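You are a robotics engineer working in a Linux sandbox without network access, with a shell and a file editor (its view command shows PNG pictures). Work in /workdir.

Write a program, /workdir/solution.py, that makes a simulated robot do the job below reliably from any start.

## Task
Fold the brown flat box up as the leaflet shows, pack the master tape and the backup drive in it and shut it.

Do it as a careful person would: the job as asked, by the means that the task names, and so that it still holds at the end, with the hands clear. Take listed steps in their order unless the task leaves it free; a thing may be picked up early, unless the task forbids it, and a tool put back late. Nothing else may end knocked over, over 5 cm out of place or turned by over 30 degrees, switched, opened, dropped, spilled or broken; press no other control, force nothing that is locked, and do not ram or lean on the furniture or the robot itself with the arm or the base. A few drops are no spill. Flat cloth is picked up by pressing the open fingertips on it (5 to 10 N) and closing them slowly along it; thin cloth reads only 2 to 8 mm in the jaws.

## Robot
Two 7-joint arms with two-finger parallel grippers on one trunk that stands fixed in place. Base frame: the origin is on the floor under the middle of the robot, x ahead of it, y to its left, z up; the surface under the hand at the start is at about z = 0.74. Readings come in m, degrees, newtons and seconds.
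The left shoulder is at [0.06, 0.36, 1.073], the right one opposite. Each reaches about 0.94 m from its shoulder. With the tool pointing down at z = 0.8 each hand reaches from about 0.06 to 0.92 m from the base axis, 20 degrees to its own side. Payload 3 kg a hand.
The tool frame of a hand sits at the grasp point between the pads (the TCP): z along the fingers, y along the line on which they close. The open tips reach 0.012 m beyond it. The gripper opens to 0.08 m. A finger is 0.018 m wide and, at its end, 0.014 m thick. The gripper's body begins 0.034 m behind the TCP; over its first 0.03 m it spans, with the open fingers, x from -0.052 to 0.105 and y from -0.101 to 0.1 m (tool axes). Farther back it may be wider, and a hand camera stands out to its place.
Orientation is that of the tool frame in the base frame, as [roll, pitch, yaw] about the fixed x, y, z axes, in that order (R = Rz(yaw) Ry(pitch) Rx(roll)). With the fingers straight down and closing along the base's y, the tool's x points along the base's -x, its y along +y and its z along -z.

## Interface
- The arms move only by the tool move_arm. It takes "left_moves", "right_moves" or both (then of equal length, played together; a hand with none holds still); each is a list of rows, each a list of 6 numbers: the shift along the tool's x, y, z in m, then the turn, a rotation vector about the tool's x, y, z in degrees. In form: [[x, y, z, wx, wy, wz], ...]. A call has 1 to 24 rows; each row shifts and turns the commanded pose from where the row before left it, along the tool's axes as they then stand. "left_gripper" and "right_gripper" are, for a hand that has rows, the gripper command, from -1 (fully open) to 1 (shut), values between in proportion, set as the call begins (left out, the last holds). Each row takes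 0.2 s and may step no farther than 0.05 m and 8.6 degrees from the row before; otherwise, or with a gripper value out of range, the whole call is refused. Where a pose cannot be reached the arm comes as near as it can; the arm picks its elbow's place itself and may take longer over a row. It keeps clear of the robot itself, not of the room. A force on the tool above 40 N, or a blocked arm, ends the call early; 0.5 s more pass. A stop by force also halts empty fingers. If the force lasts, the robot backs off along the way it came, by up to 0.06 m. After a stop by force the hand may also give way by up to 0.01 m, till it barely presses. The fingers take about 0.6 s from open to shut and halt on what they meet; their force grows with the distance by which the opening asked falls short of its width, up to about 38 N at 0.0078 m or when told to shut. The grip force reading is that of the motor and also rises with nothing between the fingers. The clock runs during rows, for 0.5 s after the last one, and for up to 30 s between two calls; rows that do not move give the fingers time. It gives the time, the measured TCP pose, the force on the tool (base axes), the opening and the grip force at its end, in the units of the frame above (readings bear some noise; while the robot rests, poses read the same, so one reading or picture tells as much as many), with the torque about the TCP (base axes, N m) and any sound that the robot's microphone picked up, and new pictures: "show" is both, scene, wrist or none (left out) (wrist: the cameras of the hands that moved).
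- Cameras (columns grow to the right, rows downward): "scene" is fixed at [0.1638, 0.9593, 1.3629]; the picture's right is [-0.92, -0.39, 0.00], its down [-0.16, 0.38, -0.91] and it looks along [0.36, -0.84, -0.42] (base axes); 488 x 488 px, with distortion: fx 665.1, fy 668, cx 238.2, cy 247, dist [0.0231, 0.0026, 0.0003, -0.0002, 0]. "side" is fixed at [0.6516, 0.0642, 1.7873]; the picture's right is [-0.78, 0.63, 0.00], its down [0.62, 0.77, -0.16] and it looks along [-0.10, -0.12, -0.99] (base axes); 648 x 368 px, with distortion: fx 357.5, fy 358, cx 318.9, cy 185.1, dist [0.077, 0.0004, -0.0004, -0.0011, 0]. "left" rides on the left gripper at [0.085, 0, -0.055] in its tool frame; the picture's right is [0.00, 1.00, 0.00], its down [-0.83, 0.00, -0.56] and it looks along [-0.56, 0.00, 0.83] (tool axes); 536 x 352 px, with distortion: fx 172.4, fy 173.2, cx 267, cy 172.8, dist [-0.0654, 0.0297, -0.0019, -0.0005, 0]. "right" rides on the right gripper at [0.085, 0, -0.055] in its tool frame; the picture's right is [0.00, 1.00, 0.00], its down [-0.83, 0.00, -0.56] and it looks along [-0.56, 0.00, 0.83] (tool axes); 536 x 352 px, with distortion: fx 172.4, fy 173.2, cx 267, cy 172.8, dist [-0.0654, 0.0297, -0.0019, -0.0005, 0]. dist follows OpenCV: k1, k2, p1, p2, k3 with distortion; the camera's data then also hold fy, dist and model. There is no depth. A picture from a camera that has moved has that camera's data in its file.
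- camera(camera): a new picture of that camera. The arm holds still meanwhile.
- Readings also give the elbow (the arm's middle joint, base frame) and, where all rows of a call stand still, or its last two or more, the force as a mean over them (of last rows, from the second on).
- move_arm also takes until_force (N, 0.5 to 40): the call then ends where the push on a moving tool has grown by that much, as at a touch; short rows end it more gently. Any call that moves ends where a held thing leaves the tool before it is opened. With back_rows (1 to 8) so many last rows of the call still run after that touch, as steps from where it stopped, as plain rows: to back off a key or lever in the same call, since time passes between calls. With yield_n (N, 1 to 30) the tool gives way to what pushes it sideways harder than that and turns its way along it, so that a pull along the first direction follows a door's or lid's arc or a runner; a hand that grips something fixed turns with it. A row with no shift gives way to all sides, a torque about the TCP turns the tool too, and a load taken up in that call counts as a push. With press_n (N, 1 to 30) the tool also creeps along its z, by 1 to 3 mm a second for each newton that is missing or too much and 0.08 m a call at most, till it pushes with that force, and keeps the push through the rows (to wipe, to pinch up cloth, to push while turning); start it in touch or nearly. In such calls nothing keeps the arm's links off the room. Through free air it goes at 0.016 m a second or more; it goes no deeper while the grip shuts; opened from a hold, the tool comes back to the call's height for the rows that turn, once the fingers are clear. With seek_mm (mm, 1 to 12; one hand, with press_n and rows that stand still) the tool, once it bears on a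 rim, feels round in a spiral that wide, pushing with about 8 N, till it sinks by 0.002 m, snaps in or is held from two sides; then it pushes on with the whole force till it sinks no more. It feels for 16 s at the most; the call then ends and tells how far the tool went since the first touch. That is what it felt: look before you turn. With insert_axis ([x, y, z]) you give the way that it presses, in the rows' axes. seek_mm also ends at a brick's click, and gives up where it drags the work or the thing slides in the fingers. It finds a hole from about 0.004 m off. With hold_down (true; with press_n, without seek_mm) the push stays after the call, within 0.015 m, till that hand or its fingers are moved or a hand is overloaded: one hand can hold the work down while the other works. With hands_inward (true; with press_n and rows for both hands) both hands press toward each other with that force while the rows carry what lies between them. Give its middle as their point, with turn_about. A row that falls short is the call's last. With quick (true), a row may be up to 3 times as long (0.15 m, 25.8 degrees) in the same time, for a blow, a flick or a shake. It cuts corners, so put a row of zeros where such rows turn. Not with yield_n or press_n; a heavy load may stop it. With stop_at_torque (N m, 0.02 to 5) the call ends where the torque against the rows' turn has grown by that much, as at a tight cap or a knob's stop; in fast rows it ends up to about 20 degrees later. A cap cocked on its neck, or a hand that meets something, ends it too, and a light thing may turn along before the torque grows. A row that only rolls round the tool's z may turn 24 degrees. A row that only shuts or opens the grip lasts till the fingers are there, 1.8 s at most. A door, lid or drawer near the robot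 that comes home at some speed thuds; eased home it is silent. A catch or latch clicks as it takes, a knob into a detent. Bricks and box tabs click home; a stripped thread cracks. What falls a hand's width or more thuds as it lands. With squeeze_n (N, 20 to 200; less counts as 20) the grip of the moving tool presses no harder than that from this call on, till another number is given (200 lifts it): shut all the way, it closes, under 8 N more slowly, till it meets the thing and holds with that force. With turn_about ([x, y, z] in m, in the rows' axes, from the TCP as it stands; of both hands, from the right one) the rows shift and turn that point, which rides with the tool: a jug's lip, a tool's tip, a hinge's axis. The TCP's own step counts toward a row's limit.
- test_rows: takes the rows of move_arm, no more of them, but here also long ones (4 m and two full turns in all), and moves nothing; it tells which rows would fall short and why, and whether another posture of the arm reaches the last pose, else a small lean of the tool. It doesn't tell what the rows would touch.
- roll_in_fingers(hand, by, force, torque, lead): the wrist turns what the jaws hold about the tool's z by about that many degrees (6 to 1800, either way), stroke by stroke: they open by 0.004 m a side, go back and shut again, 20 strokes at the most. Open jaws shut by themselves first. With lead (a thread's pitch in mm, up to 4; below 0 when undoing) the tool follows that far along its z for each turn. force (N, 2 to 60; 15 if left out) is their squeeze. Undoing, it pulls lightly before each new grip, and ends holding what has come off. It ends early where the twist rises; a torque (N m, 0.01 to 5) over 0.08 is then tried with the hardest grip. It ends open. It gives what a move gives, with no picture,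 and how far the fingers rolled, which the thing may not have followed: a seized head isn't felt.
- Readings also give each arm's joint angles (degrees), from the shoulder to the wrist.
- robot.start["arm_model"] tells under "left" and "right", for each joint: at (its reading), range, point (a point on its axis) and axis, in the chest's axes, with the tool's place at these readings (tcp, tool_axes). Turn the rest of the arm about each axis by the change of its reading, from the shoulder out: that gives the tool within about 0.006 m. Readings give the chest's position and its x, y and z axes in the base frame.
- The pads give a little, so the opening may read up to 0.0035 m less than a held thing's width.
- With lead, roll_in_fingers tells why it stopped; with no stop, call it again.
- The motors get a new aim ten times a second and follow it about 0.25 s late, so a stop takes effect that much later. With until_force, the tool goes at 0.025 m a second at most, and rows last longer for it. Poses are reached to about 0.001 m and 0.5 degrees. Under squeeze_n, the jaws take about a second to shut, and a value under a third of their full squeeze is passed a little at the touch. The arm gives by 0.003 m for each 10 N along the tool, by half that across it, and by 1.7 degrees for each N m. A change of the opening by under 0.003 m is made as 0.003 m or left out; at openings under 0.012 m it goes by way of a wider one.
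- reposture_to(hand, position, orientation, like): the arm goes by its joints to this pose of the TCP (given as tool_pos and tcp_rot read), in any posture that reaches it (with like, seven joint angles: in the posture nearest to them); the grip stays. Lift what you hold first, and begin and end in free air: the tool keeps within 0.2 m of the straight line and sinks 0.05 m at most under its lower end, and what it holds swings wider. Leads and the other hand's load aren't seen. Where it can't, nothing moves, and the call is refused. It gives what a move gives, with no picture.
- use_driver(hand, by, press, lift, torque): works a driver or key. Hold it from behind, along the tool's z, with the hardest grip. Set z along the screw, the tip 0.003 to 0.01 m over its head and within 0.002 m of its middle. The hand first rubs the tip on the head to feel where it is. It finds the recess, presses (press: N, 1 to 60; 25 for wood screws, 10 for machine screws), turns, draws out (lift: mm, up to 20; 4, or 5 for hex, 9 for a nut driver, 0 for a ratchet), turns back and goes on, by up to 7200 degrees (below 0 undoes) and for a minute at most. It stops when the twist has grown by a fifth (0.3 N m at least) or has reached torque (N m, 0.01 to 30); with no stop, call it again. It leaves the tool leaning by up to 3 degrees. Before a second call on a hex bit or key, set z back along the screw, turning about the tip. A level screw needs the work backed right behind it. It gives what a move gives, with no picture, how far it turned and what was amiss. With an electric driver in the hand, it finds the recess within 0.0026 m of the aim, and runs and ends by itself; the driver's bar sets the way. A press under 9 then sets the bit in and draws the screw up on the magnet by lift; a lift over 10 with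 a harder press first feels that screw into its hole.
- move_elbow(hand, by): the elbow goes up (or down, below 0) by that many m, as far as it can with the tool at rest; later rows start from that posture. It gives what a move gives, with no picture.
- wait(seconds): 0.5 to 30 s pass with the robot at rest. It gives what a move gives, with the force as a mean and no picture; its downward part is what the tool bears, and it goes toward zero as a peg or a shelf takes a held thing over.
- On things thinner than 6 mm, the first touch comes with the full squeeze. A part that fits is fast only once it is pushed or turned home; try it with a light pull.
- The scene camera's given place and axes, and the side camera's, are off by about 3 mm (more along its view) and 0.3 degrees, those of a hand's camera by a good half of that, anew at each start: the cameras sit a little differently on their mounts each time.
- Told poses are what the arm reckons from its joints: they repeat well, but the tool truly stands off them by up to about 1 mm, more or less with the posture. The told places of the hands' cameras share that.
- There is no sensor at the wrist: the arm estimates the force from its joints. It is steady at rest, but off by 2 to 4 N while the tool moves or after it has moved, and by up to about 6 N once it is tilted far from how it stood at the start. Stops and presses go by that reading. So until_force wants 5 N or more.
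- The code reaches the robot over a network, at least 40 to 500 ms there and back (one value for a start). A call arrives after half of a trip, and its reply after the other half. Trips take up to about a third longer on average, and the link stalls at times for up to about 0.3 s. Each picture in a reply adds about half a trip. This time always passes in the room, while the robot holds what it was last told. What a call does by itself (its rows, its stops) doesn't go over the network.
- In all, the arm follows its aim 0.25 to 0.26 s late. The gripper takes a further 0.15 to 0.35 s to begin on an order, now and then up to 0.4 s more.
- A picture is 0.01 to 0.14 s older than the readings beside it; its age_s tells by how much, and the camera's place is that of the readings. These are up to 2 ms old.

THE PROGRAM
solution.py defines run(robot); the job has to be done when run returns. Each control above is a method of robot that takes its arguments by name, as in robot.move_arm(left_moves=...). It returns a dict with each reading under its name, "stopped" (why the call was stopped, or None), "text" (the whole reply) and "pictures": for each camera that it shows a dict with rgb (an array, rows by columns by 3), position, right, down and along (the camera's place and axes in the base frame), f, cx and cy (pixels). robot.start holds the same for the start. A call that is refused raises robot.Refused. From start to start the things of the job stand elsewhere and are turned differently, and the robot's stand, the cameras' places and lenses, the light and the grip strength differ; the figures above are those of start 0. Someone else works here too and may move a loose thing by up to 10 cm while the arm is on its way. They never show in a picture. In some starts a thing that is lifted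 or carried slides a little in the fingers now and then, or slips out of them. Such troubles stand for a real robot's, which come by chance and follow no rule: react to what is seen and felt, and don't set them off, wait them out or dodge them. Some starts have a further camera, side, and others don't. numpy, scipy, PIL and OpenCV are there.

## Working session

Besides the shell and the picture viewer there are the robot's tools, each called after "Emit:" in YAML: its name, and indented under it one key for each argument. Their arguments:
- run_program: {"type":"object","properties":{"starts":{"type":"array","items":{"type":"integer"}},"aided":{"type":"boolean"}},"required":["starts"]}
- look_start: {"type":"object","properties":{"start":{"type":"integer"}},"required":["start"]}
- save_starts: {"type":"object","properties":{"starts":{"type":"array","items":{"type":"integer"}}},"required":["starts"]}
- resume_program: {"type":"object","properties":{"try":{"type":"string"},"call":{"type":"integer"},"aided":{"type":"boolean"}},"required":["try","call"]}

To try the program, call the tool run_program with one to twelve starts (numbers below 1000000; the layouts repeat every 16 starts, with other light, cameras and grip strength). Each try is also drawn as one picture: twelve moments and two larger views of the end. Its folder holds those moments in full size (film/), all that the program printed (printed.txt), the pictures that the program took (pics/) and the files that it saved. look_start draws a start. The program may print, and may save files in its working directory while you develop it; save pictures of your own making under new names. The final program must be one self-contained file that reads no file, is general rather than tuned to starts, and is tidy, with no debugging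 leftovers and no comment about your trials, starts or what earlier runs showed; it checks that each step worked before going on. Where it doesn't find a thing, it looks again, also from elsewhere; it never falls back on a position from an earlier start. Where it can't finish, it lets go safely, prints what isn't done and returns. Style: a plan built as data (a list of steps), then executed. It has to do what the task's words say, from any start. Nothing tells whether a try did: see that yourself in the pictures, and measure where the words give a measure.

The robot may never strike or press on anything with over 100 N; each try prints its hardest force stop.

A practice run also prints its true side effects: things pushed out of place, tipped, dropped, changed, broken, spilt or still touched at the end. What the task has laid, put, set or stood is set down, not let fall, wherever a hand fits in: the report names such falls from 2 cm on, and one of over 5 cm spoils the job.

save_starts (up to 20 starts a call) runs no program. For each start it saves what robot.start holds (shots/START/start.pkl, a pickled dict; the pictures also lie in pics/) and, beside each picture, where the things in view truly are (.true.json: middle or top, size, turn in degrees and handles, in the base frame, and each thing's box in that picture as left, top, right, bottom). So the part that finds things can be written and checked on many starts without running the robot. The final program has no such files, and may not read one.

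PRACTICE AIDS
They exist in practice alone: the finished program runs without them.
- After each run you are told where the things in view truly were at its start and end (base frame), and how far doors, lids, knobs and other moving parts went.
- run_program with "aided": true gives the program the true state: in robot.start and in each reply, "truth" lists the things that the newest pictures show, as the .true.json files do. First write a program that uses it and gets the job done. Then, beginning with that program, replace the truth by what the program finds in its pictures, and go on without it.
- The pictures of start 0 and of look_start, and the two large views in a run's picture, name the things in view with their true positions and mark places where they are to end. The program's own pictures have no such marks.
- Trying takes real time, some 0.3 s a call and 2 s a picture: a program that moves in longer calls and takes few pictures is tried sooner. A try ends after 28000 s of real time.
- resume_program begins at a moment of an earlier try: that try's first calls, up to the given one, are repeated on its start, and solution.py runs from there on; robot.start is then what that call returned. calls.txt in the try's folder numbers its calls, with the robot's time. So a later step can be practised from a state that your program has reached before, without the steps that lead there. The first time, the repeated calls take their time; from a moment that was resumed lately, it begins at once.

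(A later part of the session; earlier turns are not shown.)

```bash
cd /workdir/src; cat 4_arm.py
```

```text
# ---------------------------------------------------------------------------------------- the arms

TABLE_HEIGHT = 740


class Arm:
    """The joints of one arm, for choosing a posture that keeps it off the other arm and off the room's wall."""

    def __init__(self, start, name):
        model, chest = start['arm_model'][name], vec(*start['chest axes']).T
        origin = vec(*start['chest position']) - UP * TABLE_HEIGHT / 1000
        self.side, self.at = -SIDE[name], vec(*model['at'])
        self.least, self.most = vec(*model['range']).T + [[8], [-8]]
        self.middle = (self.least + self.most) / 2
        self.points = (vec(*model['point']) @ chest.T + origin) * 1000
        self.axes = unit(vec(*model['axis']) @ chest.T)
        self.tool = Pose((chest @ model['tcp'] + origin) * 1000, chest @ vec(*model['tool_axes']).T)

    def forward(self, joints):
        """The tool's pose, and a point on the axis of each joint."""
        axes, shift, points = np.eye(3), np.zeros(3), []
        for turn, point in zip(rotation(self.axes * (joints - self.at)[:, None]), self.points):
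            points.append(axes @ point + shift)
            axes, shift = axes @ turn, shift + axes @ (point - turn @ point)
        return Pose(axes @ self.tool.p + shift, axes @ self.tool.axes), points

    def within_reach(self, pose):
        """The pose, drawn in towards the shoulder as far as is needed."""
        line = pose.p - 207 * pose.axes[:, 2] - self.points[0]
        return Pose(pose.p - unit(line * (1, 1, 0)) * max(span(line, -pose.axes[:, 2]) - 695, 0), pose.axes)

    def swing(self, joints):
        """How far the elbow is swung outward from its highest place, and its distance from the robot's middle."""
        shoulder, _, _, elbow, wrist, _, _ = self.forward(joints)[1]
        line, upper = unit(wrist - shoulder), elbow - shoulder
        level = unit(np.cross(UP, line))
        return math.degrees(math.atan2(self.side * upper @ level, upper @ np.cross(line, level))), self.side * elbow[1]

    def posture(self, pose, wide=False):
        """The joints for this pose; if `wide`, with the elbow swung outward to leave room for the other arm."""
        upper = np.interp(self.side * pose.p[1], (0, 300), (55, 15))

        def misses(joints):
            tool, (angle, width) = self.forward(joints)[0], self.swing(joints)
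            turn = Rotation.from_matrix(tool.axes.T @ pose.axes).as_rotvec(degrees=True)
            return np.r_[tool.p - pose.p, 3 * turn, (max(angle - 48, (width - 480) / 4) if wide else joints[2] - upper) / 10]

        roll = self.side * (tool_angles(pose.axes, 180 - 110 * self.side)[0] - 180) + 70
        least = np.where(wide & np.isin(range(7), (1, 5)), 10, self.least)
        guess = np.clip(vec(-10, 35, upper, 115, -40, 55, roll), least + 1, self.most - 1)
        return least_squares(misses, guess, bounds=(least, self.most), max_nfev=60).x


class Link:
    """The line to the robot, with its last reply and the clicks heard so far."""

    def __init__(self, robot):
        self.robot, self.last, self.clicks = robot, robot.start, 0

    def call(self, control, **arguments):
        try:
            reply = getattr(self.robot, control)(**arguments)
        except self.robot.Refused as refusal:
            raise Trouble(f'{control} was refused: {refusal}') from refusal
        self.last = {**self.last, **reply}
        self.clicks += sum(line.count('click') for line in reply['text'].splitlines() if 'heard' in line)
        return reply


class Hand:
    """One hand, moved by poses in the robot's frame. `aim` is the pose that it was last sent to."""

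    def __init__(self, link, name):
        self.link, self.name = link, name
        self.arm, self.lens = Arm(link.last, name), Lens()
        self.offset = UP * TABLE_HEIGHT  # what the arm's own reckoning adds to a place
        self.aim = self.pose
        self.astray = False  # whether a row fell short, so that the arm's own aim is not known

    def reading(self, key):
        return self.link.last[f'{self.name}_{key}']

    @property
    def pose(self):
        return Pose(vec(*self.reading('tool_pos')) * 1000 - self.offset,
                    Rotation.from_euler('xyz', self.reading('tcp_rot'), degrees=True).as_matrix())

    @property
    def opening(self):
        return self.reading('grip_width') * 1000

    @property
    def holding(self):
        return self.reading('grip_force') > 10 and self.opening > 0.8

    def view(self):
        picture = self.link.call('camera', camera=self.name)['pictures'][self.name]
        picture = {**picture, 'position': vec(*picture['position']) * 1000 - self.offset}
        return View(picture, self.lens, self.pose, self.opening)

    def correct(self, error):
        """Take account of the hand's places having been reckoned too great by this much."""
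        self.offset = self.offset + error
        self.aim = Pose(self.aim.p - error, self.aim.axes)

    def send(self, rows, jaws=None, **options):
        """One call of move_arm; says whether it was stopped. Only a stop that was asked for is no trouble."""
        options[f'{self.name}_moves'] = rows
        if jaws is not None:
            options[f'{self.name}_gripper'] = float(np.clip(1 - jaws / 40, -1, 1))
        if 'press_n' in options:
            options['insert_axis'] = (-self.aim.axes[2]).tolist()
        reply = self.link.call('move_arm', **options)
        stopped, self.astray = reply['stopped'], self.astray or 'out of reach' in reply['text']
        if stopped or 'press_n' in options:
            self.aim = self.pose
        if stopped and 'until_force' not in options:
            raise (Slipped if 'left the tool' in stopped else Trouble)(f'the {self.name} hand {stopped}')
        return bool(stopped)

    def rows(self, poses, step=40, turn=7.5):
        """Rows of at most `step` and `turn` that lead through the poses."""
        rows, at = [], self.aim
        for pose in poses:
            a, b = (np.r_[q.p, tool_angles(q.axes, FACING[self.name])] for q in (at, pose))
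            count = max(np.linalg.norm((b - a)[:3]) / step, np.linalg.norm((b - a)[3:]) / turn)
            for value in np.linspace(a, b, max(1, math.ceil(count - 1e-6)) + 1)[1:]:
                to = Pose(value[:3], tool_axes(value[3], value[4:]))
                rows.append(np.r_[at.axes.T @ (to.p - at.p) / 1000,
                                  Rotation.from_matrix(at.axes.T @ to.axes).as_rotvec(degrees=True)].tolist())
                at = to
        return rows

    def go(self, *poses, step=40, turn=7.5, **options):
        """Pass through the poses; says whether the hand stopped at a touch."""
        rows = self.rows(poses, step, turn)
        for first in range(0, len(rows), 24):
            if self.send(rows[first:first + 24], **options):
                return True
        self.aim = self.pose if 'press_n' in options else poses[-1]
        if np.linalg.norm(self.pose.p - poses[-1].p) > 18:
            self.aim = self.pose
            raise Trouble(f'the {self.name} hand fell short')
        return False

    def move(self, *poses, **options):
        """Go through free air, and make up for what the hand is off at the end."""
        if self.astray:
            self.aim, self.astray = self.pose, False
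        self.go(*poses, **options)
        twist = Rotation.from_matrix(self.pose.axes.T @ self.aim.axes).magnitude()
        if np.linalg.norm(self.pose.p - self.aim.p) > 1.5 or math.degrees(twist) > 1:
            self.aim = self.pose
            self.go(poses[-1])

    def shift(self, by, **options):
        return self.go(Pose(self.aim.p + by, self.aim.axes), **options)

    def fly(self, pose, wide=False):
        """Go to the pose by the joints, so that the arm arrives in a known posture."""
        joints = self.arm.posture(pose, wide and pose.p[2] < 200)
        if np.linalg.norm(self.arm.forward(joints)[0].p - pose.p) > 20:
            raise Trouble(f'the {self.name} hand cannot reach its place')
        try:
            stopped = self.link.call(
                'reposture_to', hand=self.name, position=((pose.p + self.offset) / 1000).tolist(),
                orientation=Rotation.from_matrix(pose.axes).as_euler('xyz', degrees=True).tolist(),
                like=joints.tolist())['stopped']
        except Trouble:
            return self.move(pose, step=20)
        self.aim = self.pose if stopped else pose
        if stopped:
            raise Trouble(f'the {self.name} hand {stopped}')

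    def stay(self, rows, jaws=None, **options):
        self.send([[0] * 6] * rows, jaws, **options)

    def open(self, width):
        """Bring the empty jaws to this width."""
        for _ in range(4):
            if abs(self.opening - width) < 3:
                return
            self.stay(2, width, squeeze_n=200)
        if abs(self.opening - width) >= 3:
            raise Trouble(f'the {self.name} jaws are held up')

    def grasp(self, squeeze):
        """Shut the jaws until they stand still, and give their opening."""
        self.stay(3, 0, squeeze_n=squeeze)
        for _ in range(4):
            before = self.opening
            self.stay(1)
            if before - self.opening < 0.5:
                break
        return self.opening

    def touch(self, depth=16):
        """Sink until the hand meets something."""
        if not self.shift(-UP * depth, step=3, until_force=6):
            raise Trouble(f'the {self.name} hand met nothing')

    def bear(self, force):
        """Lean on what is under the hand with this force."""
        for _ in range(6):
            missing = force - self.reading('force')[2]
            if abs(missing) < 2:
                return
            self.shift(-UP * np.clip(missing / 3.3, -6, 6), step=2)
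```

```bash
cd /workdir/src; cat 2_see.py 3_room.py
```

```text
# ------------------------------------------------------------------------------------------ seeing

CELL = 4  # the table is mapped in cells of this size, from this corner on
CORNER = vec(100, -1000)
GRID = np.stack(np.meshgrid(np.arange(100, 1150, CELL), np.arange(-1000, 800, CELL), indexing='ij'), -1)
CONTRAST = vec(2.5, 2.5, 0.8)  # hue counts for more than brightness, which shadows change


def grid_at(z):
    return np.dstack([GRID, np.full(GRID.shape[:2], z)])


def fill_hull(image, points, value=1):
    hull = cv2.convexHull(np.round(np.clip(points, -9999, 9999) * 16).astype(np.int32))
    cv2.fillConvexPoly(image, hull, value, shift=4)


class Lens:
    """What is learnt about a hand's camera: how it sits on its mount and how it shows the table."""

    def __init__(self):
        self.mount = np.zeros(6)  # a shift and a turn, in the camera's axes
        self.table_colour = None

    def colours(self, rgb):
        red, green, blue = np.log(cv2.GaussianBlur(rgb.astype(np.float32), (0, 0), 0.7) + 3).transpose(2, 0, 1)
        image = np.dstack([red - green, blue - green, (red + green) / 2])
        if self.table_colour is None:
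            pixels = image.reshape(-1, 3)
            greenness = -pixels[:, :2].sum(1)
            colour = np.median(pixels[greenness > np.percentile(greenness, 85)], 0)
            for _ in range(4):
                colour = np.median(pixels[np.linalg.norm(pixels[:, :2] - colour[:2], axis=1) < 0.08], 0)
            self.table_colour = colour
        return image - self.table_colour


class View:
    """One picture of a hand's camera. Pixels that show the hand itself are blanked."""

    def __init__(self, picture, lens, tool, opening):
        self.picture, self.lens, self.f = picture, lens, picture['f']
        self.image = lens.colours(np.asarray(picture['rgb']))
        hand = np.zeros(self.image.shape[:2], np.uint8)
        for side in (-1, 1):
            finger = [(x, side * (opening / 2 + y), z) for x in (-12, 12)
                      for y, z in ((-2, 14), (17, 14), (-2, -12), (42, -35), (8, -35))]
            fill_hull(hand, self.pixels(tool.p + finger @ tool.axes.T))
        hand[int(self.pixels(tool.p + tool.axes @ (22, 0, -33))[1]):] = 1
        smooth = cv2.GaussianBlur(self.image, (0, 0), 0.8)
        self.kinds = np.linalg.norm(smooth[:, :, None, :2] - COLOURS[:, :2], axis=3).argmin(2)
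        self.blank = hand > 0
        speck = abs(smooth[..., 2] - cv2.medianBlur(smooth[..., 2].copy(), 5)) > 0.06
        self.bare = (np.linalg.norm(smooth[..., :2], axis=2) < 0.09) & ~speck & ~self.blank
        self.image[self.blank] = np.nan

    def camera(self, mount=None):
        mount = self.lens.mount if mount is None else mount
        axes = np.array([self.picture[key] for key in ('right', 'down', 'along')]).T
        return self.picture['position'] + axes @ mount[:3], axes @ rotation(mount[3:])

    def pixels(self, points):
        eye, axes = self.camera()
        x, y, z = np.moveaxis((points - eye) @ axes, -1, 0)
        x, y = (np.clip(v / np.maximum(z, 1e-3), -9, 9) for v in (x, y))
        k1, k2, p1, p2, k3 = self.picture.get('dist', [0] * 5)
        r = x * x + y * y
        scale = 1 + r * (k1 + r * (k2 + r * k3))
        u = self.picture['cx'] + self.f * (x * scale + 2 * p1 * x * y + p2 * (r + 2 * x * x))
        v = self.picture['cy'] + self.picture.get('fy', self.f) * (y * scale + p1 * (r + 2 * y * y) + 2 * p2 * x * y)
        return np.where(((z > 0) & (r < 9))[..., None], np.stack([u, v], -1), -99).astype(np.float32)

    def sample(self, image, points):
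        return cv2.remap(image, self.pixels(points), None, cv2.INTER_LINEAR, borderValue=(np.nan,) * 4)

    def likeness(self, shows, points):
        """How much the picture speaks for a thing at each point, from 0 to 1; NaN where it isn't seen."""
        return self.sample(np.where(self.blank, np.nan, shows[self.kinds]).astype(np.float32), points)


# Edges that a view should show: which rim points, the ray to the edge that was found near each, the
# direction across it, how far off it lay in pixels, how strong it is and how much it counts.
Edges = namedtuple('Edges', 'which rays across offset strength weight')


def find_edges(thing, state, view, panels, window, ground):
    """Look for the edges of these panels within `window` pixels of where the state puts them."""
    which = np.flatnonzero(panels[thing.owner])
    points, tangents = thing.rim(state, which)
    eye, axes = view.camera()
    rays, distance = unit(points - eye), np.linalg.norm(points - eye, axis=1)
    across = unit(np.cross(tangents, rays))
    length = np.linalg.norm(view.pixels(points + 3 * tangents) - view.pixels(points - 3 * tangents), axis=1)
    near, before = thing.cast(state, eye, rays - across * 0.7 / view.f, ground)
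    far, after = thing.cast(state, eye, rays + across * 0.7 / view.f, ground)
    change = (after - before) * CONTRAST
    size = np.linalg.norm(change, axis=1)
    offsets = np.arange(-window - 1, window + 1.1, 0.5)
    profile = view.sample(view.image, eye + rays[:, None] + across[:, None] * offsets[:, None] / view.f)
    slope = np.einsum('nsk,nk->ns', profile[:, 4:] - profile[:, :-4], change * CONTRAST)
    slope, offsets = slope / np.maximum(size, 0.5)[:, None] ** 2, offsets[2:-2]
    shown = (size > 0.2) & (np.minimum(near, far) > distance - 4) & np.isfinite(slope[:, len(offsets) // 2])
    slope = np.nan_to_num(slope[shown])
    best = (slope * np.exp(-0.5 * (offsets / window) ** 2)).argmax(1)
    peak = np.maximum(slope, 1e-6) ** 3 * (abs(offsets - offsets[best, None]) < 1.6)
    offset = peak @ offsets / peak.sum(1)
    rays = rays[shown] + across[shown] * offset[:, None] / view.f
    across = unit(across[shown] - rays * (offset / view.f)[:, None])
    strength = np.clip(slope[np.arange(len(best)), best] / 0.4, 0, 1)
    weight = np.minimum(size / 0.6, 1) ** 2 * np.minimum(length / 5, 1)
    return Edges(which[shown], rays @ axes, across @ axes, offset, strength, weight[shown])


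def fit(thing, state, views, spread, panels, windows, ground=TABLE, lens=None):
    """Move the keys of `spread` (and the mount of `lens`) until the edges of `panels` match the views."""
    keys = list(spread)
    start = vec(*[state[key] for key in keys], *(lens.mount if lens else ()))
    sigma = vec(*spread.values(), *((2, 2, 2, 0.2, 0.2, 0.2) if lens else ()))
    least = vec(*[0 if key in PANELS and 'ear' not in key else -np.inf for key in keys], *[-np.inf] * 6 * bool(lens))
    values = start.copy()

    def misses(values, found):
        trial, mount = {**state, **dict(zip(keys, values))}, values[len(keys):] if lens else None
        out = []
        for view, edges in zip(views, found):
            eye, axes = view.camera(mount)
            rays = unit(thing.rim(trial, edges.which)[0] - eye) @ axes
            out.append((rays * edges.across).sum(1) * view.f)
        return np.concatenate(out)

    for window in windows:
        found = [find_edges(thing, state, view, panels, window, ground) for view in views]
        trust = np.concatenate([edges.weight * edges.strength ** 2 for edges in found])
        miss = misses(values, found)
        jacobian = np.array([misses(values + step, found) - miss for step in np.eye(len(values)) * 0.01]).T / 0.01
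        step = np.zeros(len(values))
        for scale in (window, window / 2, window / 4, max(window / 8, 0.5)):
            weight = 0.4 * trust / (1 + ((miss + jacobian @ step) / scale) ** 2)
            step = -np.linalg.solve((jacobian.T * weight) @ jacobian + np.diag(sigma ** -2),
                                    (jacobian.T * weight) @ miss + (values - start) / sigma ** 2)
        values = np.maximum(values + step, least)
        state = {**state, **dict(zip(keys, values))}
        if lens:
            lens.mount = values[len(keys):].copy()
    return state


def support(thing, state, views, panels, ground=TABLE):
    """How much edge the views bear out, and how much they should show."""
    found = [find_edges(thing, state, view, panels, 2, ground) for view in views]
    return vec(sum(edges.weight @ (edges.strength * np.exp(-(edges.offset / 2) ** 2)) for edges in found),
               sum(edges.weight.sum() for edges in found))


def search(thing, state, views, yaws, radius):
    """The state, within `radius` of the given one, whose silhouette best matches the views' colours."""
    half = int(max(np.linalg.norm(c[:, :2], axis=1).max() for c in thing.corners) / CELL) + 8
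    plane, here = state['z'] + thing.thickness, vec(state['x'], state['y'])
    maps = [np.nan_to_num(view.likeness(thing.shows, grid_at(plane)) - 0.4) for view in views]
    best, top = state, -np.inf
    for yaw in yaws:
        score, hulls = 0, thing.hulls({**state, 'yaw': yaw})
        for view, seen in zip(views, maps):
            eye, shape = view.camera()[0], np.zeros((2 * half + 1,) * 2, np.uint8)
            for hull in hulls:
                shadow = eye + (hull - eye) * ((eye[2] - plane) / np.maximum(eye[2] - hull[:, 2:], 20))
                fill_hull(shape, (shadow[:, 1::-1] - here[::-1]) / CELL + half)
            ring = cv2.dilate(shape, np.ones((7, 7), np.uint8)) - shape
            score = score + cv2.filter2D(seen, -1, shape / (shape.sum() + 1) - ring / (ring.sum() + 1))
        score[np.linalg.norm(GRID - here, axis=2) > radius] = -np.inf
        if score.max() > top:
            top, (x, y) = score.max(), GRID.reshape(-1, 2)[score.argmax()]
            best = {**state, 'x': x, 'y': y, 'yaw': yaw}
    return best


def recognise(thing, views, creases=None, radius=120, turn=24, ground=TABLE):
    """The state that the views show, and the share of its edges that they bear out.

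    `creases` gives the range of each crease whose angle is in doubt.
    """
    creases, state = creases or {}, thing.state
    loose = thing.hanging_on(creases)
    everything = np.ones_like(loose)
    calibrated = all(view.lens.mount.any() for view in views)
    place = {'x': 10, 'y': 10, 'yaw': 5, **({} if calibrated else {'z': 2})}

    def best(states, panels):
        return max(states, key=lambda s: support(thing, s, views, panels, ground) @ (1, -0.3))

    starts = [state, search(thing, state, views, state['yaw'] + np.arange(-turn, turn + 1, 6), radius)]
    state = best([fit(thing, s, views, place, ~loose, (10, 6, 3, 2), ground) for s in starts], ~loose)
    if creases:
        bent = {name: 5 for name in thing.names[1:] if abs(state[name]) > 5}
        angles = {**{name: 8 for name in bent if loose[thing.names.index(name)]}, **dict.fromkeys(creases, 20)}
        tries = itertools.product(*[np.linspace(a, b, 2 + int((b - a) / 14)) for a, b in creases.values()])
        state = best([fit(thing, {**state, **dict(zip(creases, t))}, views, angles, loose, (7, 4, 2), ground)
                      for t in tries], everything)
        state = fit(thing, state, views, {**place, **bent, **angles}, everything, (4, 3, 2), ground)
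    borne_out, expected = support(thing, state, views, everything, ground)
    return {**state, 'z': thing.state['z']}, borne_out / max(expected, 12 + len(thing.points) / 60)


# ---------------------------------------------------------------------------------------- the room

LEFT, RIGHT = 'left', 'right'
OTHER = {LEFT: RIGHT, RIGHT: LEFT}
SIDE = {LEFT: -1, RIGHT: 1}         # the box's x on the side of each hand
FACING = {LEFT: 70, RIGHT: 290}     # the middle of the facings that each wrist can turn to
HAND_BALLS = [(0, -78, -62, 30), (0, 78, -62, 30), (92, 0, -67, 20), (-38, 0, -65, 20),
              (0, 0, -150, 55), (0, 0, -210, 75)]  # the hand without its fingers: x, y, z and radius
LOW = 28            # things up to this height are low
HOVER = 130         # a hand travels this high over the box,
ALOFT = 330         # and this high over everything


def span(line, back):
    """How far an arm is stretched, with its flange at the end of `line` from the shoulder and its tool along `back`."""
    return np.linalg.norm(line - 88 * unit(line - back * (line * back).sum(-1, keepdims=True)), axis=-1)


def distances(taken):
    """The distance of each cell from the taken ones, negative inside them."""
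    outside, inside = (cv2.distanceTransform(m.astype(np.uint8), cv2.DIST_L2, 5) for m in (~taken, taken))
    return np.clip(outside - inside, -200, 200) * CELL


def footprint(hulls, margin=0):
    cells = np.zeros(GRID.shape[:2], np.uint8)
    for hull in hulls:
        fill_hull(cells, (hull[:, 1::-1] - CORNER[::-1]) / CELL)
    return distances(cells > 0) <= margin


class Needs:
    """The room that some work takes, in the frame of the thing that is worked on.

    `stances` are pairs of a hand and a pose, `outline` is the thing's own extent and `feet` are the
    points that need the table under them. `yaws` are the least and most that the thing may be turned, and
    `together` says that the two hands are there at the same time.
    """

    def __init__(self, stances=(), outline=(), feet=(), yaws=(-360, 360), together=False, shut=False):
        self.stances, self.feet, self.yaws, self.together = list(stances), np.reshape(feet, (-1, 2)), yaws, together
        hand = np.r_[[(0, side * (7 if shut else 47), 4, 11) for side in (-1, 1)], HAND_BALLS]
        balls = [np.c_[pose.p + hand[:, :3] @ pose.axes.T, hand[:, 3]] for _, pose in stances]
        self.balls = np.concatenate(balls + [np.array([(x, y, 0, 5) for x, y in outline]).reshape(-1, 4)])


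def outline(thing, angles):
    """Points round the thing as it is seen from above, in its own frame."""
    points = np.concatenate(thing.hulls({**angles, 'x': 0, 'y': 0, 'yaw': 0, 'z': 0}))
    ring = cv2.convexHull(points[:, :2].astype(np.float32))[:, 0]
    return np.concatenate([np.linspace(a, b, 1 + int(np.linalg.norm(b - a) / 30), endpoint=False)
                           for a, b in zip(ring, np.roll(ring, -1, 0))])


class Room:
    """The table's edge and what stands on the table, carved out of several views."""

    def __init__(self, views, box, goods, shoulders):
        self.shoulders = shoulders
        free = np.zeros((2, *GRID.shape[:2]), bool)
        for view in views:
            clear = cv2.erode(np.uint8(view.bare), np.ones((3, 3)))
            blank = np.zeros_like(clear)
            for hull in box.hulls(box.state):
                fill_hull(blank, view.pixels(hull))
            for level, (height, image) in enumerate(((0, clear), (45, clear | cv2.dilate(blank, np.ones((5, 5)))))):
                free[level] |= view.sample(np.float32(image * ~view.blank), grid_at(height)) > 0.5
        table = GRID[cv2.erode(free[0].astype(np.uint8), np.ones((9, 9))) > 0]
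        self.edge, self.wall = np.percentile(table, 0.3, axis=0) - 4 * CELL
        free[0] |= footprint(box.hulls(box.state), 8) | footprint([t.hulls(t.state)[0] for t in goods], 12)
        free[0] |= (GRID[..., 0] < self.edge + 12) & (GRID[..., 0] > 190) & (GRID[..., 1] > self.wall)
        self.fixed_low, self.fixed_tall = (cv2.morphologyEx(np.uint8(taken), cv2.MORPH_OPEN, np.ones((2, 2))) > 0
                                           for taken in (~free[0], ~free[0] & ~free[1]))
        self.mind()

    def mind(self, low=False, tall=False):
        """From now on, keep clear of these cells too."""
        self.low, self.tall = distances(self.fixed_low | low | tall), distances(self.fixed_tall | tall)

    @staticmethod
    def read(cells, points):
        index = np.clip(np.round((points[..., :2] - CORNER) / CELL), 0, np.subtract(cells.shape, 1)).astype(int)
        return cells[index[..., 0], index[..., 1]]

    def margins(self, needs, places):
        """For each place (x, y, yaw), what is to spare: from low things, tall things, the edge, in reach."""
        c, s = cos(places[:, 2:]), sin(places[:, 2:])

        def spread(points):
            x, y = np.reshape(points, (-1, np.shape(points)[-1])).T[:2]
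            return np.stack([places[:, :1] + c * x - s * y, places[:, 1:2] + s * x + c * y], -1)

        def turn(direction):
            return np.c_[spread(direction)[:, 0] - places[:, :2], np.full(len(places), direction[2])]

        balls, bottom, radius = spread(needs.balls), needs.balls[:, 2] - needs.balls[:, 3], needs.balls[:, 3]
        tall = [self.read(self.tall, balls) - radius - 12]
        reach, arms = [10 + 4 * (np.ptp(needs.yaws) / 2 - abs(wrap(places[:, 2] - np.mean(needs.yaws))))], []
        for hand, pose in needs.stances:
            back, shoulder = turn(-pose.axes[:, 2]), self.shoulders[hand]
            flange = turn(pose.p) + places * (1, 1, 0) + 207 * back
            line = flange - shoulder
            facing = FACING[hand] + wrap(places[:, 2] + tool_angles(pose.axes, 0)[0] - FACING[hand])
            roll = facing - 180 - np.degrees(np.arctan2(line[:, 1], line[:, 0])) - 50 * SIDE[hand]
            reach += [700 - span(line, back), span(line, back) - 240, 2 * (152 - abs(roll))]
            elbow = -0.6 * line + 170 * SIDE[hand] * unit(np.cross(line, UP)) + 150 * UP
            wrist = flange + 88 * unit(elbow - back * (elbow * back).sum(1)[:, None])
            tall.append(self.read(self.tall, wrist) - 50)
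            arms.append((hand, flange, wrist, unit(flange + elbow - wrist)))
        for (hand, _, wrist, forearm), (other, flange, _, _) in itertools.permutations(arms, 2):
            if hand != other and needs.together:
                reach += [np.linalg.norm((wrist + forearm * d - flange)[:, :2], axis=1) - 175 for d in (0, 70, 140)]
        kinds = ((self.read(self.low, balls) - radius - 8)[:, bottom < LOW], np.column_stack(tall),
                 spread(needs.feet)[..., 0] - self.edge - 12, np.column_stack(reach))
        return np.stack([kind.min(1, initial=99) for kind in kinds], 1)

    def places(self, yaws):
        return np.array(list(itertools.product(np.arange(self.edge - 30, 850, 10), range(-400, 560, 10), yaws)))

    def route(self, needs, start, goal, pivot=(0, 0, 0), care=(15, 5, 1, 1), turnable=None):
        """The three legs of a way: straight to where there is room to turn, round `pivot`, straight to the goal.

        `care` weighs the four margins. `turnable` gives a further margin for the places of the turn.
        """
        turning = turned(start, pivot, np.linspace(0, goal[2] - start[2], 13))
        direct = (goal - turning[-1])[:2]
        spots = [(0, 0), direct, *(direct / 2 + list(itertools.product(range(-160, 161, 20), repeat=2)))]
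        turning = turning + np.array([(x, y, 0) for x, y in spots])[:, None]
        legs = np.linspace(start, turning[:, 0], 8, axis=1), turning, np.linspace(turning[:, -1], goal, 8, axis=1)
        ways = np.concatenate(legs, 1)
        risks = (np.maximum(12 - self.margins(needs, ways.reshape(-1, 3)), 0) ** 2 @ care).reshape(len(ways), -1)
        if turnable:
            risks[:, 8:21] += 10 * np.maximum(12 - turnable(turning.reshape(-1, 3)), 0).reshape(len(ways), -1) ** 2
        costs = (np.linalg.norm(np.diff(ways, axis=1) * (1, 1, 3), axis=2) * (1 + risks[:, 1:] / 30)).sum(1)
        costs[0] = 0.8 * costs[0] - 30
        return [leg[costs.argmin()] for leg in legs]


def turned(place, pivot, angles):
    """The places that a thing passes as it turns by these angles round one of its points."""
    yaws = place[2] + angles
    return np.c_[place[:2] + ((rotation(UP * place[2]) - rotation(np.outer(yaws, UP))) @ pivot)[:, :2], yaws]


def without_halts(legs):
    way = np.concatenate(legs)
    return way[np.linalg.norm(np.diff(way, axis=0, append=np.inf), axis=1) > 0.01]
```

```bash
cd /workdir/src; cat 5_job.py
```

```text
# ----------------------------------------------------------------------------------- the workplace

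SURE = 0.5  # the share of its edges that a view has to bear out for a thing to count as found
SURVEY = [{LEFT: stance((350, 230, 370), 180), RIGHT: stance((350, -230, 370), 180)},
          {LEFT: stance((620, 240, 340), 90), RIGHT: stance((620, -200, 340), 270)},
          {LEFT: stance((520, 330, 340), 140), RIGHT: stance((450, -380, 340), 230)},
          {LEFT: stance((700, 150, 340), 30), RIGHT: stance((700, -150, 340), 330)}]
HOME = {LEFT: stance((380, 420, ALOFT), 90), RIGHT: stance((380, -420, ALOFT), 270)}
LID_VIEW = stance((-150, 60, 260), 180)  # in the box's frame
PIVOT = (0, 57, 0)  # the middle of the blank
WORK_PLACES = np.array(list(itertools.product(range(340, 701, 12), range(-200, 161, 12), range(-125, -34, 5))))


class Job:
    """The two hands, the things and what is known of them."""

    def __init__(self, robot):
        self.link = Link(robot)
        self.hands = {name: Hand(self.link, name) for name in (LEFT, RIGHT)}
        self.box = new_box()
        self.goods = {name: new_goods(name) for name in GOODS}  # those that are not yet packed
        self.room, self.lane = None, False

    def lid_slope(self):
        return self.box.state['back wall'] + self.box.state['lid']

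    def lid_hulls(self):
        """The back wall and the lid, if they stand high."""
        hulls = list(itertools.compress(self.box.hulls(self.box.state), self.box.hanging_on(['back wall'])))
        return hulls if max(hull[:, 2].max() for hull in hulls) > 70 else []

    def in_box(self, thing):
        x, y, _ = self.box.frame.local(Pose(thing.frame.origin, np.eye(3))).p
        return self.box.state['left side'] > 45 and abs(x) < 80 and abs(y) < 70

    # Getting about

    def rise(self, hand, height=HOVER):
        if hand.aim.p[2] < height - 2:
            hand.move(raised(hand.aim, height))

    def travel(self, hand, pose, wide=False):
        """Take the hand to a pose in free air, high enough to clear what lies on the way."""
        if np.linalg.norm(hand.aim.p - pose.p) < 25 and np.trace(hand.aim.axes.T @ pose.axes) > 2.98:
            return hand.move(pose) if np.linalg.norm(hand.aim.p - pose.p) > 3 else None
        tight = not self.room or self.lid_hulls()
        tight = tight or self.room.read(self.room.tall, np.linspace(hand.aim.p, pose.p, 12)).min() < 170
        height = ALOFT if tight else HOVER
        self.rise(hand)
        if hand.aim.p[2] < height - 20:
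            self.climb(hand, hand.arm.within_reach(raised(hand.aim, height)))
        hand.fly(hand.arm.within_reach(raised(pose, height)) if pose.p[2] < height - 20 else raised(pose, max(pose.p[2], height)), wide)
        if hand.aim.p[2] > pose.p[2] + 1:
            self.climb(hand, pose, wide)

    def climb(self, hand, pose, wide=False):
        """Go up or down: straight beside the raised lid, elsewhere by the joints."""
        x, y, _ = self.box.frame.local(pose).p
        if not self.room or self.lid_hulls() and y > 30 and abs(x) < 250:
            hand.move(pose)
        else:
            hand.fly(pose, wide)

    def go_home(self, name):
        self.travel(self.hands[name], HOME[name])

    def stage(self, poses):
        """Bring these hands to these poses in the box's frame, and a hand that has none out of the way."""
        poses = {name: self.box.frame(pose) for name, pose in poses.items()}
        for name in sorted(self.hands, key=lambda name: -self.hands[name].aim.p[0]):
            hand, rival = self.hands[name], OTHER[name]
            way = np.linspace(self.hands[rival].aim.p, poses.get(rival, HOME[rival]).p, 12)[:, None, :2]
            arm = hand.aim.p + np.outer((0, 100, 200), unit(hand.arm.points[0] - hand.aim.p))
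            crossing = (np.linalg.norm(way - arm[:, :2], axis=2) < (185, 130, 130)).any()
            if name not in poses or crossing and np.linalg.norm(way[-1] - way[0]) > 25:
                self.go_home(name)
        for name in sorted(poses, key=lambda name: poses[name].p[0]):
            self.travel(self.hands[name], poses[name], wide=True)
        return [self.hands[name] for name in poses]

    def let_go(self):
        """Put down what is carried, open the jaws and draw both hands back."""
        for hand in self.hands.values():
            hand.aim = hand.pose
            with suppress(Trouble):
                if hand.holding:
                    hand.touch(hand.aim.p[2])
            with suppress(Trouble):
                if hand.aim.p[2] < HOVER - 10:
                    hand.shift(UP * 4, step=2, jaws=hand.opening + 12, squeeze_n=200)
                    hand.shift(-hand.aim.axes[:, 2] * 50, step=10)
        for name, hand in sorted(self.hands.items(), key=lambda item: -item[1].aim.p[0]):
            try:
                self.go_home(name)
            except Trouble:
                with suppress(Trouble):
                    hand.shift(vec(0, -120 * SIDE[name], 0), step=20)
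                    self.go_home(name)

    # Looking

    def believe(self, thing, views, creases=None, radius=120, turn=24):
        """Take over what the views show of a thing, if they show it well."""
        inside = thing is not self.box and self.in_box(thing)
        thing.state['z'] = 3 * inside
        state, share = recognise(thing, views, creases, radius, turn, CARD if inside else TABLE)
        if share > SURE:
            thing.state = state
        return share > SURE

    def survey(self, things, creases=None, rounds=1):
        """Look at the table from high up, from more and more places, until these things are found."""
        views = []
        for count, poses in enumerate(SURVEY, 1):
            for name, pose in poses.items():
                self.travel(self.hands[name], pose)
            views += [hand.view() for hand in self.hands.values()]
            if count >= rounds and all(self.believe(t, views, creases, 900, 180) for t in things):
                return views
            if count > rounds:
                views = views[2:]
        raise Trouble('not found: ' + ', '.join(thing.name for thing in things))

    def look(self, hands, creases=None):
        """Find the box, and the angles of these creases, from where one of the hands is, or else from high up."""
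        if not any(self.believe(self.box, [hand.view()], creases) for hand in hands):
            self.survey([self.box], creases)

    def inspect(self, name, creases=None, viewpoint=(10, 35)):
        """Look down on the whole box, to see how these creases have come out."""
        view = stance((viewpoint[0] * SIDE[name], viewpoint[1], 170), 90 - 90 * SIDE[name])
        if self.lid_hulls() or 'lid' in (creases or {}):
            name, view = LEFT, LID_VIEW
        hand, = self.stage({name: view})
        hand.open(0)
        self.look([hand], creases)

    def approach(self, poses, creases=None):
        """Stage the hands, and look until the box is seen to be where they expect it."""
        angles = {name: self.box.state[name] for name in self.box.names[1:]}
        for _ in range(4):
            before, hands = self.box.place, self.stage(poses)
            aim = hands[0].aim
            self.look(hands, creases)
            self.box.state.update(angles)
            if np.linalg.norm((self.box.place - before) * (1, 1, 3)) < 25:
                return (self.box.frame, *(hands if hands[0].aim is aim else self.stage(poses)))
        raise Trouble('the box does not stay where it is')

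    # Finding room

    def itinerary(self, needs):
        """A place for the box at each of the coming steps: room to work, near the middle, and few moves."""
        places, move = np.r_[[self.box.place], WORK_PLACES], 25
        awkward = ((places[:, 1] + 20) / 80) ** 2 + (wrap(places[:, 2] + 90) / 28) ** 2
        ahead = [np.zeros(len(places))]
        for need in needs[::-1]:
            risk = (np.maximum(10 - self.room.margins(need, places), 0) ** 2).sum(1) / 10
            ahead.insert(0, risk + awkward + np.minimum(ahead[0], ahead[0].min() + move))
        here, stops, flat = 0, [], not self.walls()
        for cost in ahead[:-1]:
            turn = abs(wrap(places[:, 2] - places[here, 2]))
            cost = cost + np.linalg.norm(places[:, :2] - places[here, :2], axis=1) / 30 + move * (flat & (turn > 4))
            here, flat = (cost + move * (np.arange(len(places)) != here)).argmin(), False
            stops.append(places[here])
        return stops

    def make_room(self, needs):
        """Slide the box to where there is room for the work ahead."""
        loose = [thing for thing in self.goods.values() if not self.in_box(thing)]
        self.room.mind(low=footprint([thing.hulls(thing.state)[0] for thing in loose], 15))
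        for _ in range(14):
            goal = self.itinerary(needs)[0]
            if np.array_equal(goal, self.box.place) or self.lid_slope() > 110:
                return
            self.slide(goal)
        raise Trouble('the box does not get to a place with room')

    def route(self, goal):
        """The box's way to the goal. To turn the flat blank takes room for two hands beside it."""
        turn, shape = wrap(goal[2] - self.box.place[2]), outline(self.box, self.box.state)
        goal, sense = vec(*goal[:2], self.box.place[2] + turn), np.sign(turn)
        needs = Needs([(name, wall_grip(self.box, name)) for name in self.walls()[:1]], shape, [(0, 10), (0, 90)])
        if self.walls():
            return self.room.route(needs, self.box.place, goal, PIVOT)
        return self.room.route(needs, self.box.place, goal, PIVOT,
                               turnable=lambda places: np.max([spare for spare, _ in self.couples(places, sense)], 0))

    def couples(self, places, sense):
        """Both ways for the hands to turn the blank at these places: the room to spare, and where they push."""
        points = [places * (1, 1, 0) + rotation(np.outer(places[:, 2], UP)) @ post for _, post in couple(sense)]
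        for names in ((LEFT, RIGHT), (RIGHT, LEFT)):
            paths = dict(zip(names, points))
            spare = [self.room.margins(Needs([(name, Pose(UP * 13, HOME[name].axes))], shut=True), path * (1, 1, 0))
                     for name, path in paths.items()]
            yield np.c_[(*spare, paths[LEFT][:, 1] - paths[RIGHT][:, 1] + 60)].min(1), paths

    def walls(self):
        return [name for name in self.hands if self.box.state[f'{name} side'] > 45]

    def slide(self, goal):
        """Take the box to the goal by a side wall. The flat blank is taken over one leg of its way."""
        there, turning, onward = legs = self.route(goal)
        if self.walls():
            hand = self.drag(without_halts(legs), [(name, wall_grip(self.box, name)) for name in self.walls()])
        elif np.linalg.norm(there[-1] - there[0]) < 10 and abs(turning[-1, 2] - turning[0, 2]) > 4:
            hand = self.turn_blank(turning)
        else:
            way = there if np.linalg.norm(there[-1] - there[0]) >= 10 else onward * (1, 1, 0) + UP * there[0, 2]
            ahead = np.degrees(np.arctan2(*(way[-1] - way[0])[1::-1])) - way[0, 2]
            grips = [(name, stance((0, 40, 3), ahead + turn, heading(ahead) * 20, at))
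                     for turn, at in ((0, HEEL), (180, TOE)) for name in self.hands]
            hand = self.drag(way, grips)
        self.rise(hand)
        self.inspect(hand.name)

    def drag(self, way, grips):
        """Move the box with a wall in the jaws, or with trailing fingertips pressed on its base."""
        def ease(grip):
            return np.minimum(self.room.margins(Needs([grip]), way).min(0), (15, 15, 15, 99)) @ (3, 3, 3, 1)

        name, grip = max(grips, key=ease)
        frame, hand = self.approach({name: raised(grip, HOVER)})
        if np.linalg.norm(self.box.place[:2] - way[0, :2]) > 20:
            return hand
        if self.walls():
            clamp(hand, frame(grip))
            hand.go(*[Frame(*place)(grip) for place in way], step=15, turn=4)
            hand.open(44)
            self.box.state.update(zip(('x', 'y', 'yaw'), way[-1]))
        else:
            land(hand, frame(grip), 0, 11)
            with suppress(Trouble):  # if the blank catches, the rest of the way is left for the next go
                hand.go(raised(Frame(*way[-1])(grip), hand.aim.p[2]), step=7)
            self.box.state.update(zip('xy', frame.origin + hand.pose.p - frame(grip).p))
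        return hand

    def turn_blank(self, turning):
        """Two fingers push on opposite edges of the flat blank, as far round as the arms can follow."""
        before, start, turn = self.box.place, self.box.frame, turning[-1, 2] - turning[0, 2]
        sense = np.sign(turn)
        places = turned(before, PIVOT, sense * np.arange(0, abs(turn) + 8, 6)[:24])
        clear = self.room.margins(Needs(outline=outline(self.box, self.box.state)), places)[:, 0] > -14
        options = [(np.append((spare > -8) & clear, False).argmin(), paths) for spare, paths in self.couples(places, sense)]
        count, paths = max(options, key=lambda option: option[0])
        if count < 3:
            raise Trouble('the blank cannot be reached from two sides')
        poses = {name: [stance(point, 180 + 90 * SIDE[name]) for point in path[:count]] for name, path in paths.items()}
        hands = self.approach({name: start.local(raised(way[0], HOVER)) for name, way in poses.items()})[1:]
        if np.linalg.norm(self.box.place - before) > 8:
            return hands[0]
        for hand, (spot, _) in zip(hands, couple(sense)):
            feel(hand, stance(start.origin + start.axes @ spot, 180 + 90 * SIDE[hand.name]), 0)
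            hand.move(raised(hand.aim, 25), raised(poses[hand.name][0], 25), poses[hand.name][0])
        try:
            rows = {hand.name: hand.rows(poses[hand.name][1:]) for hand in hands}
            self.hands[LEFT].send(rows[LEFT], right_moves=rows[RIGHT])
        finally:
            for hand in hands:
                hand.aim = hand.pose
        self.box.state.update(zip(('x', 'y', 'yaw'), places[count - 1] - UP * 4 * sense))
        self.rise(hands[1])
        return hands[0]


def couple(sense):
    """For each of two fingers that turn the blank this way: a spot on the card and its place beside it."""
    return [((-108 * sense, -60, 3), (-152 * sense, -75, 0.8)), ((95 * sense, 190, 3), (139 * sense, 190, 0.8))]


def wall_grip(box, name):
    """A grip on a side wall that keeps the hand clear of the front wall or else of the lid."""
    return side_grip(SIDE[name], -38, 30, 25) if box.state['front wall'] > 80 else side_grip(SIDE[name], 42)


def side_grip(side, y, lean=22, height=17):
    """The jaws astride a side wall, the wrist leaning towards the nearer end of the box."""
    return stance((86.5 * side, y, height), 90 * np.sign(y), (0, lean * np.sign(y)))


def clamp(hand, pose):
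    hand.open(44)
    hand.move(raised(pose, max(hand.aim.p[2], pose.p[2])), pose)
    if not 0.8 < hand.grasp(200) < 7:
        raise Trouble(f'the {hand.name} hand has no wall in its jaws')


def land(hand, pose, opening, force):
    """Put the fingertips down at a pose and lean on them."""
    hand.open(opening)
    hand.move(raised(pose, hand.aim.p[2]), raised(pose, pose.p[2] + 8))
    hand.touch()
    hand.bear(force)


def feel(hand, pose, opening):
    """Touch the blank, to learn at what height the hand's arm reckons the table to be."""
    land(hand, pose, opening, 12)
    hand.correct(UP * (hand.pose.p[2] - pose.p[2] + 0.3))
```

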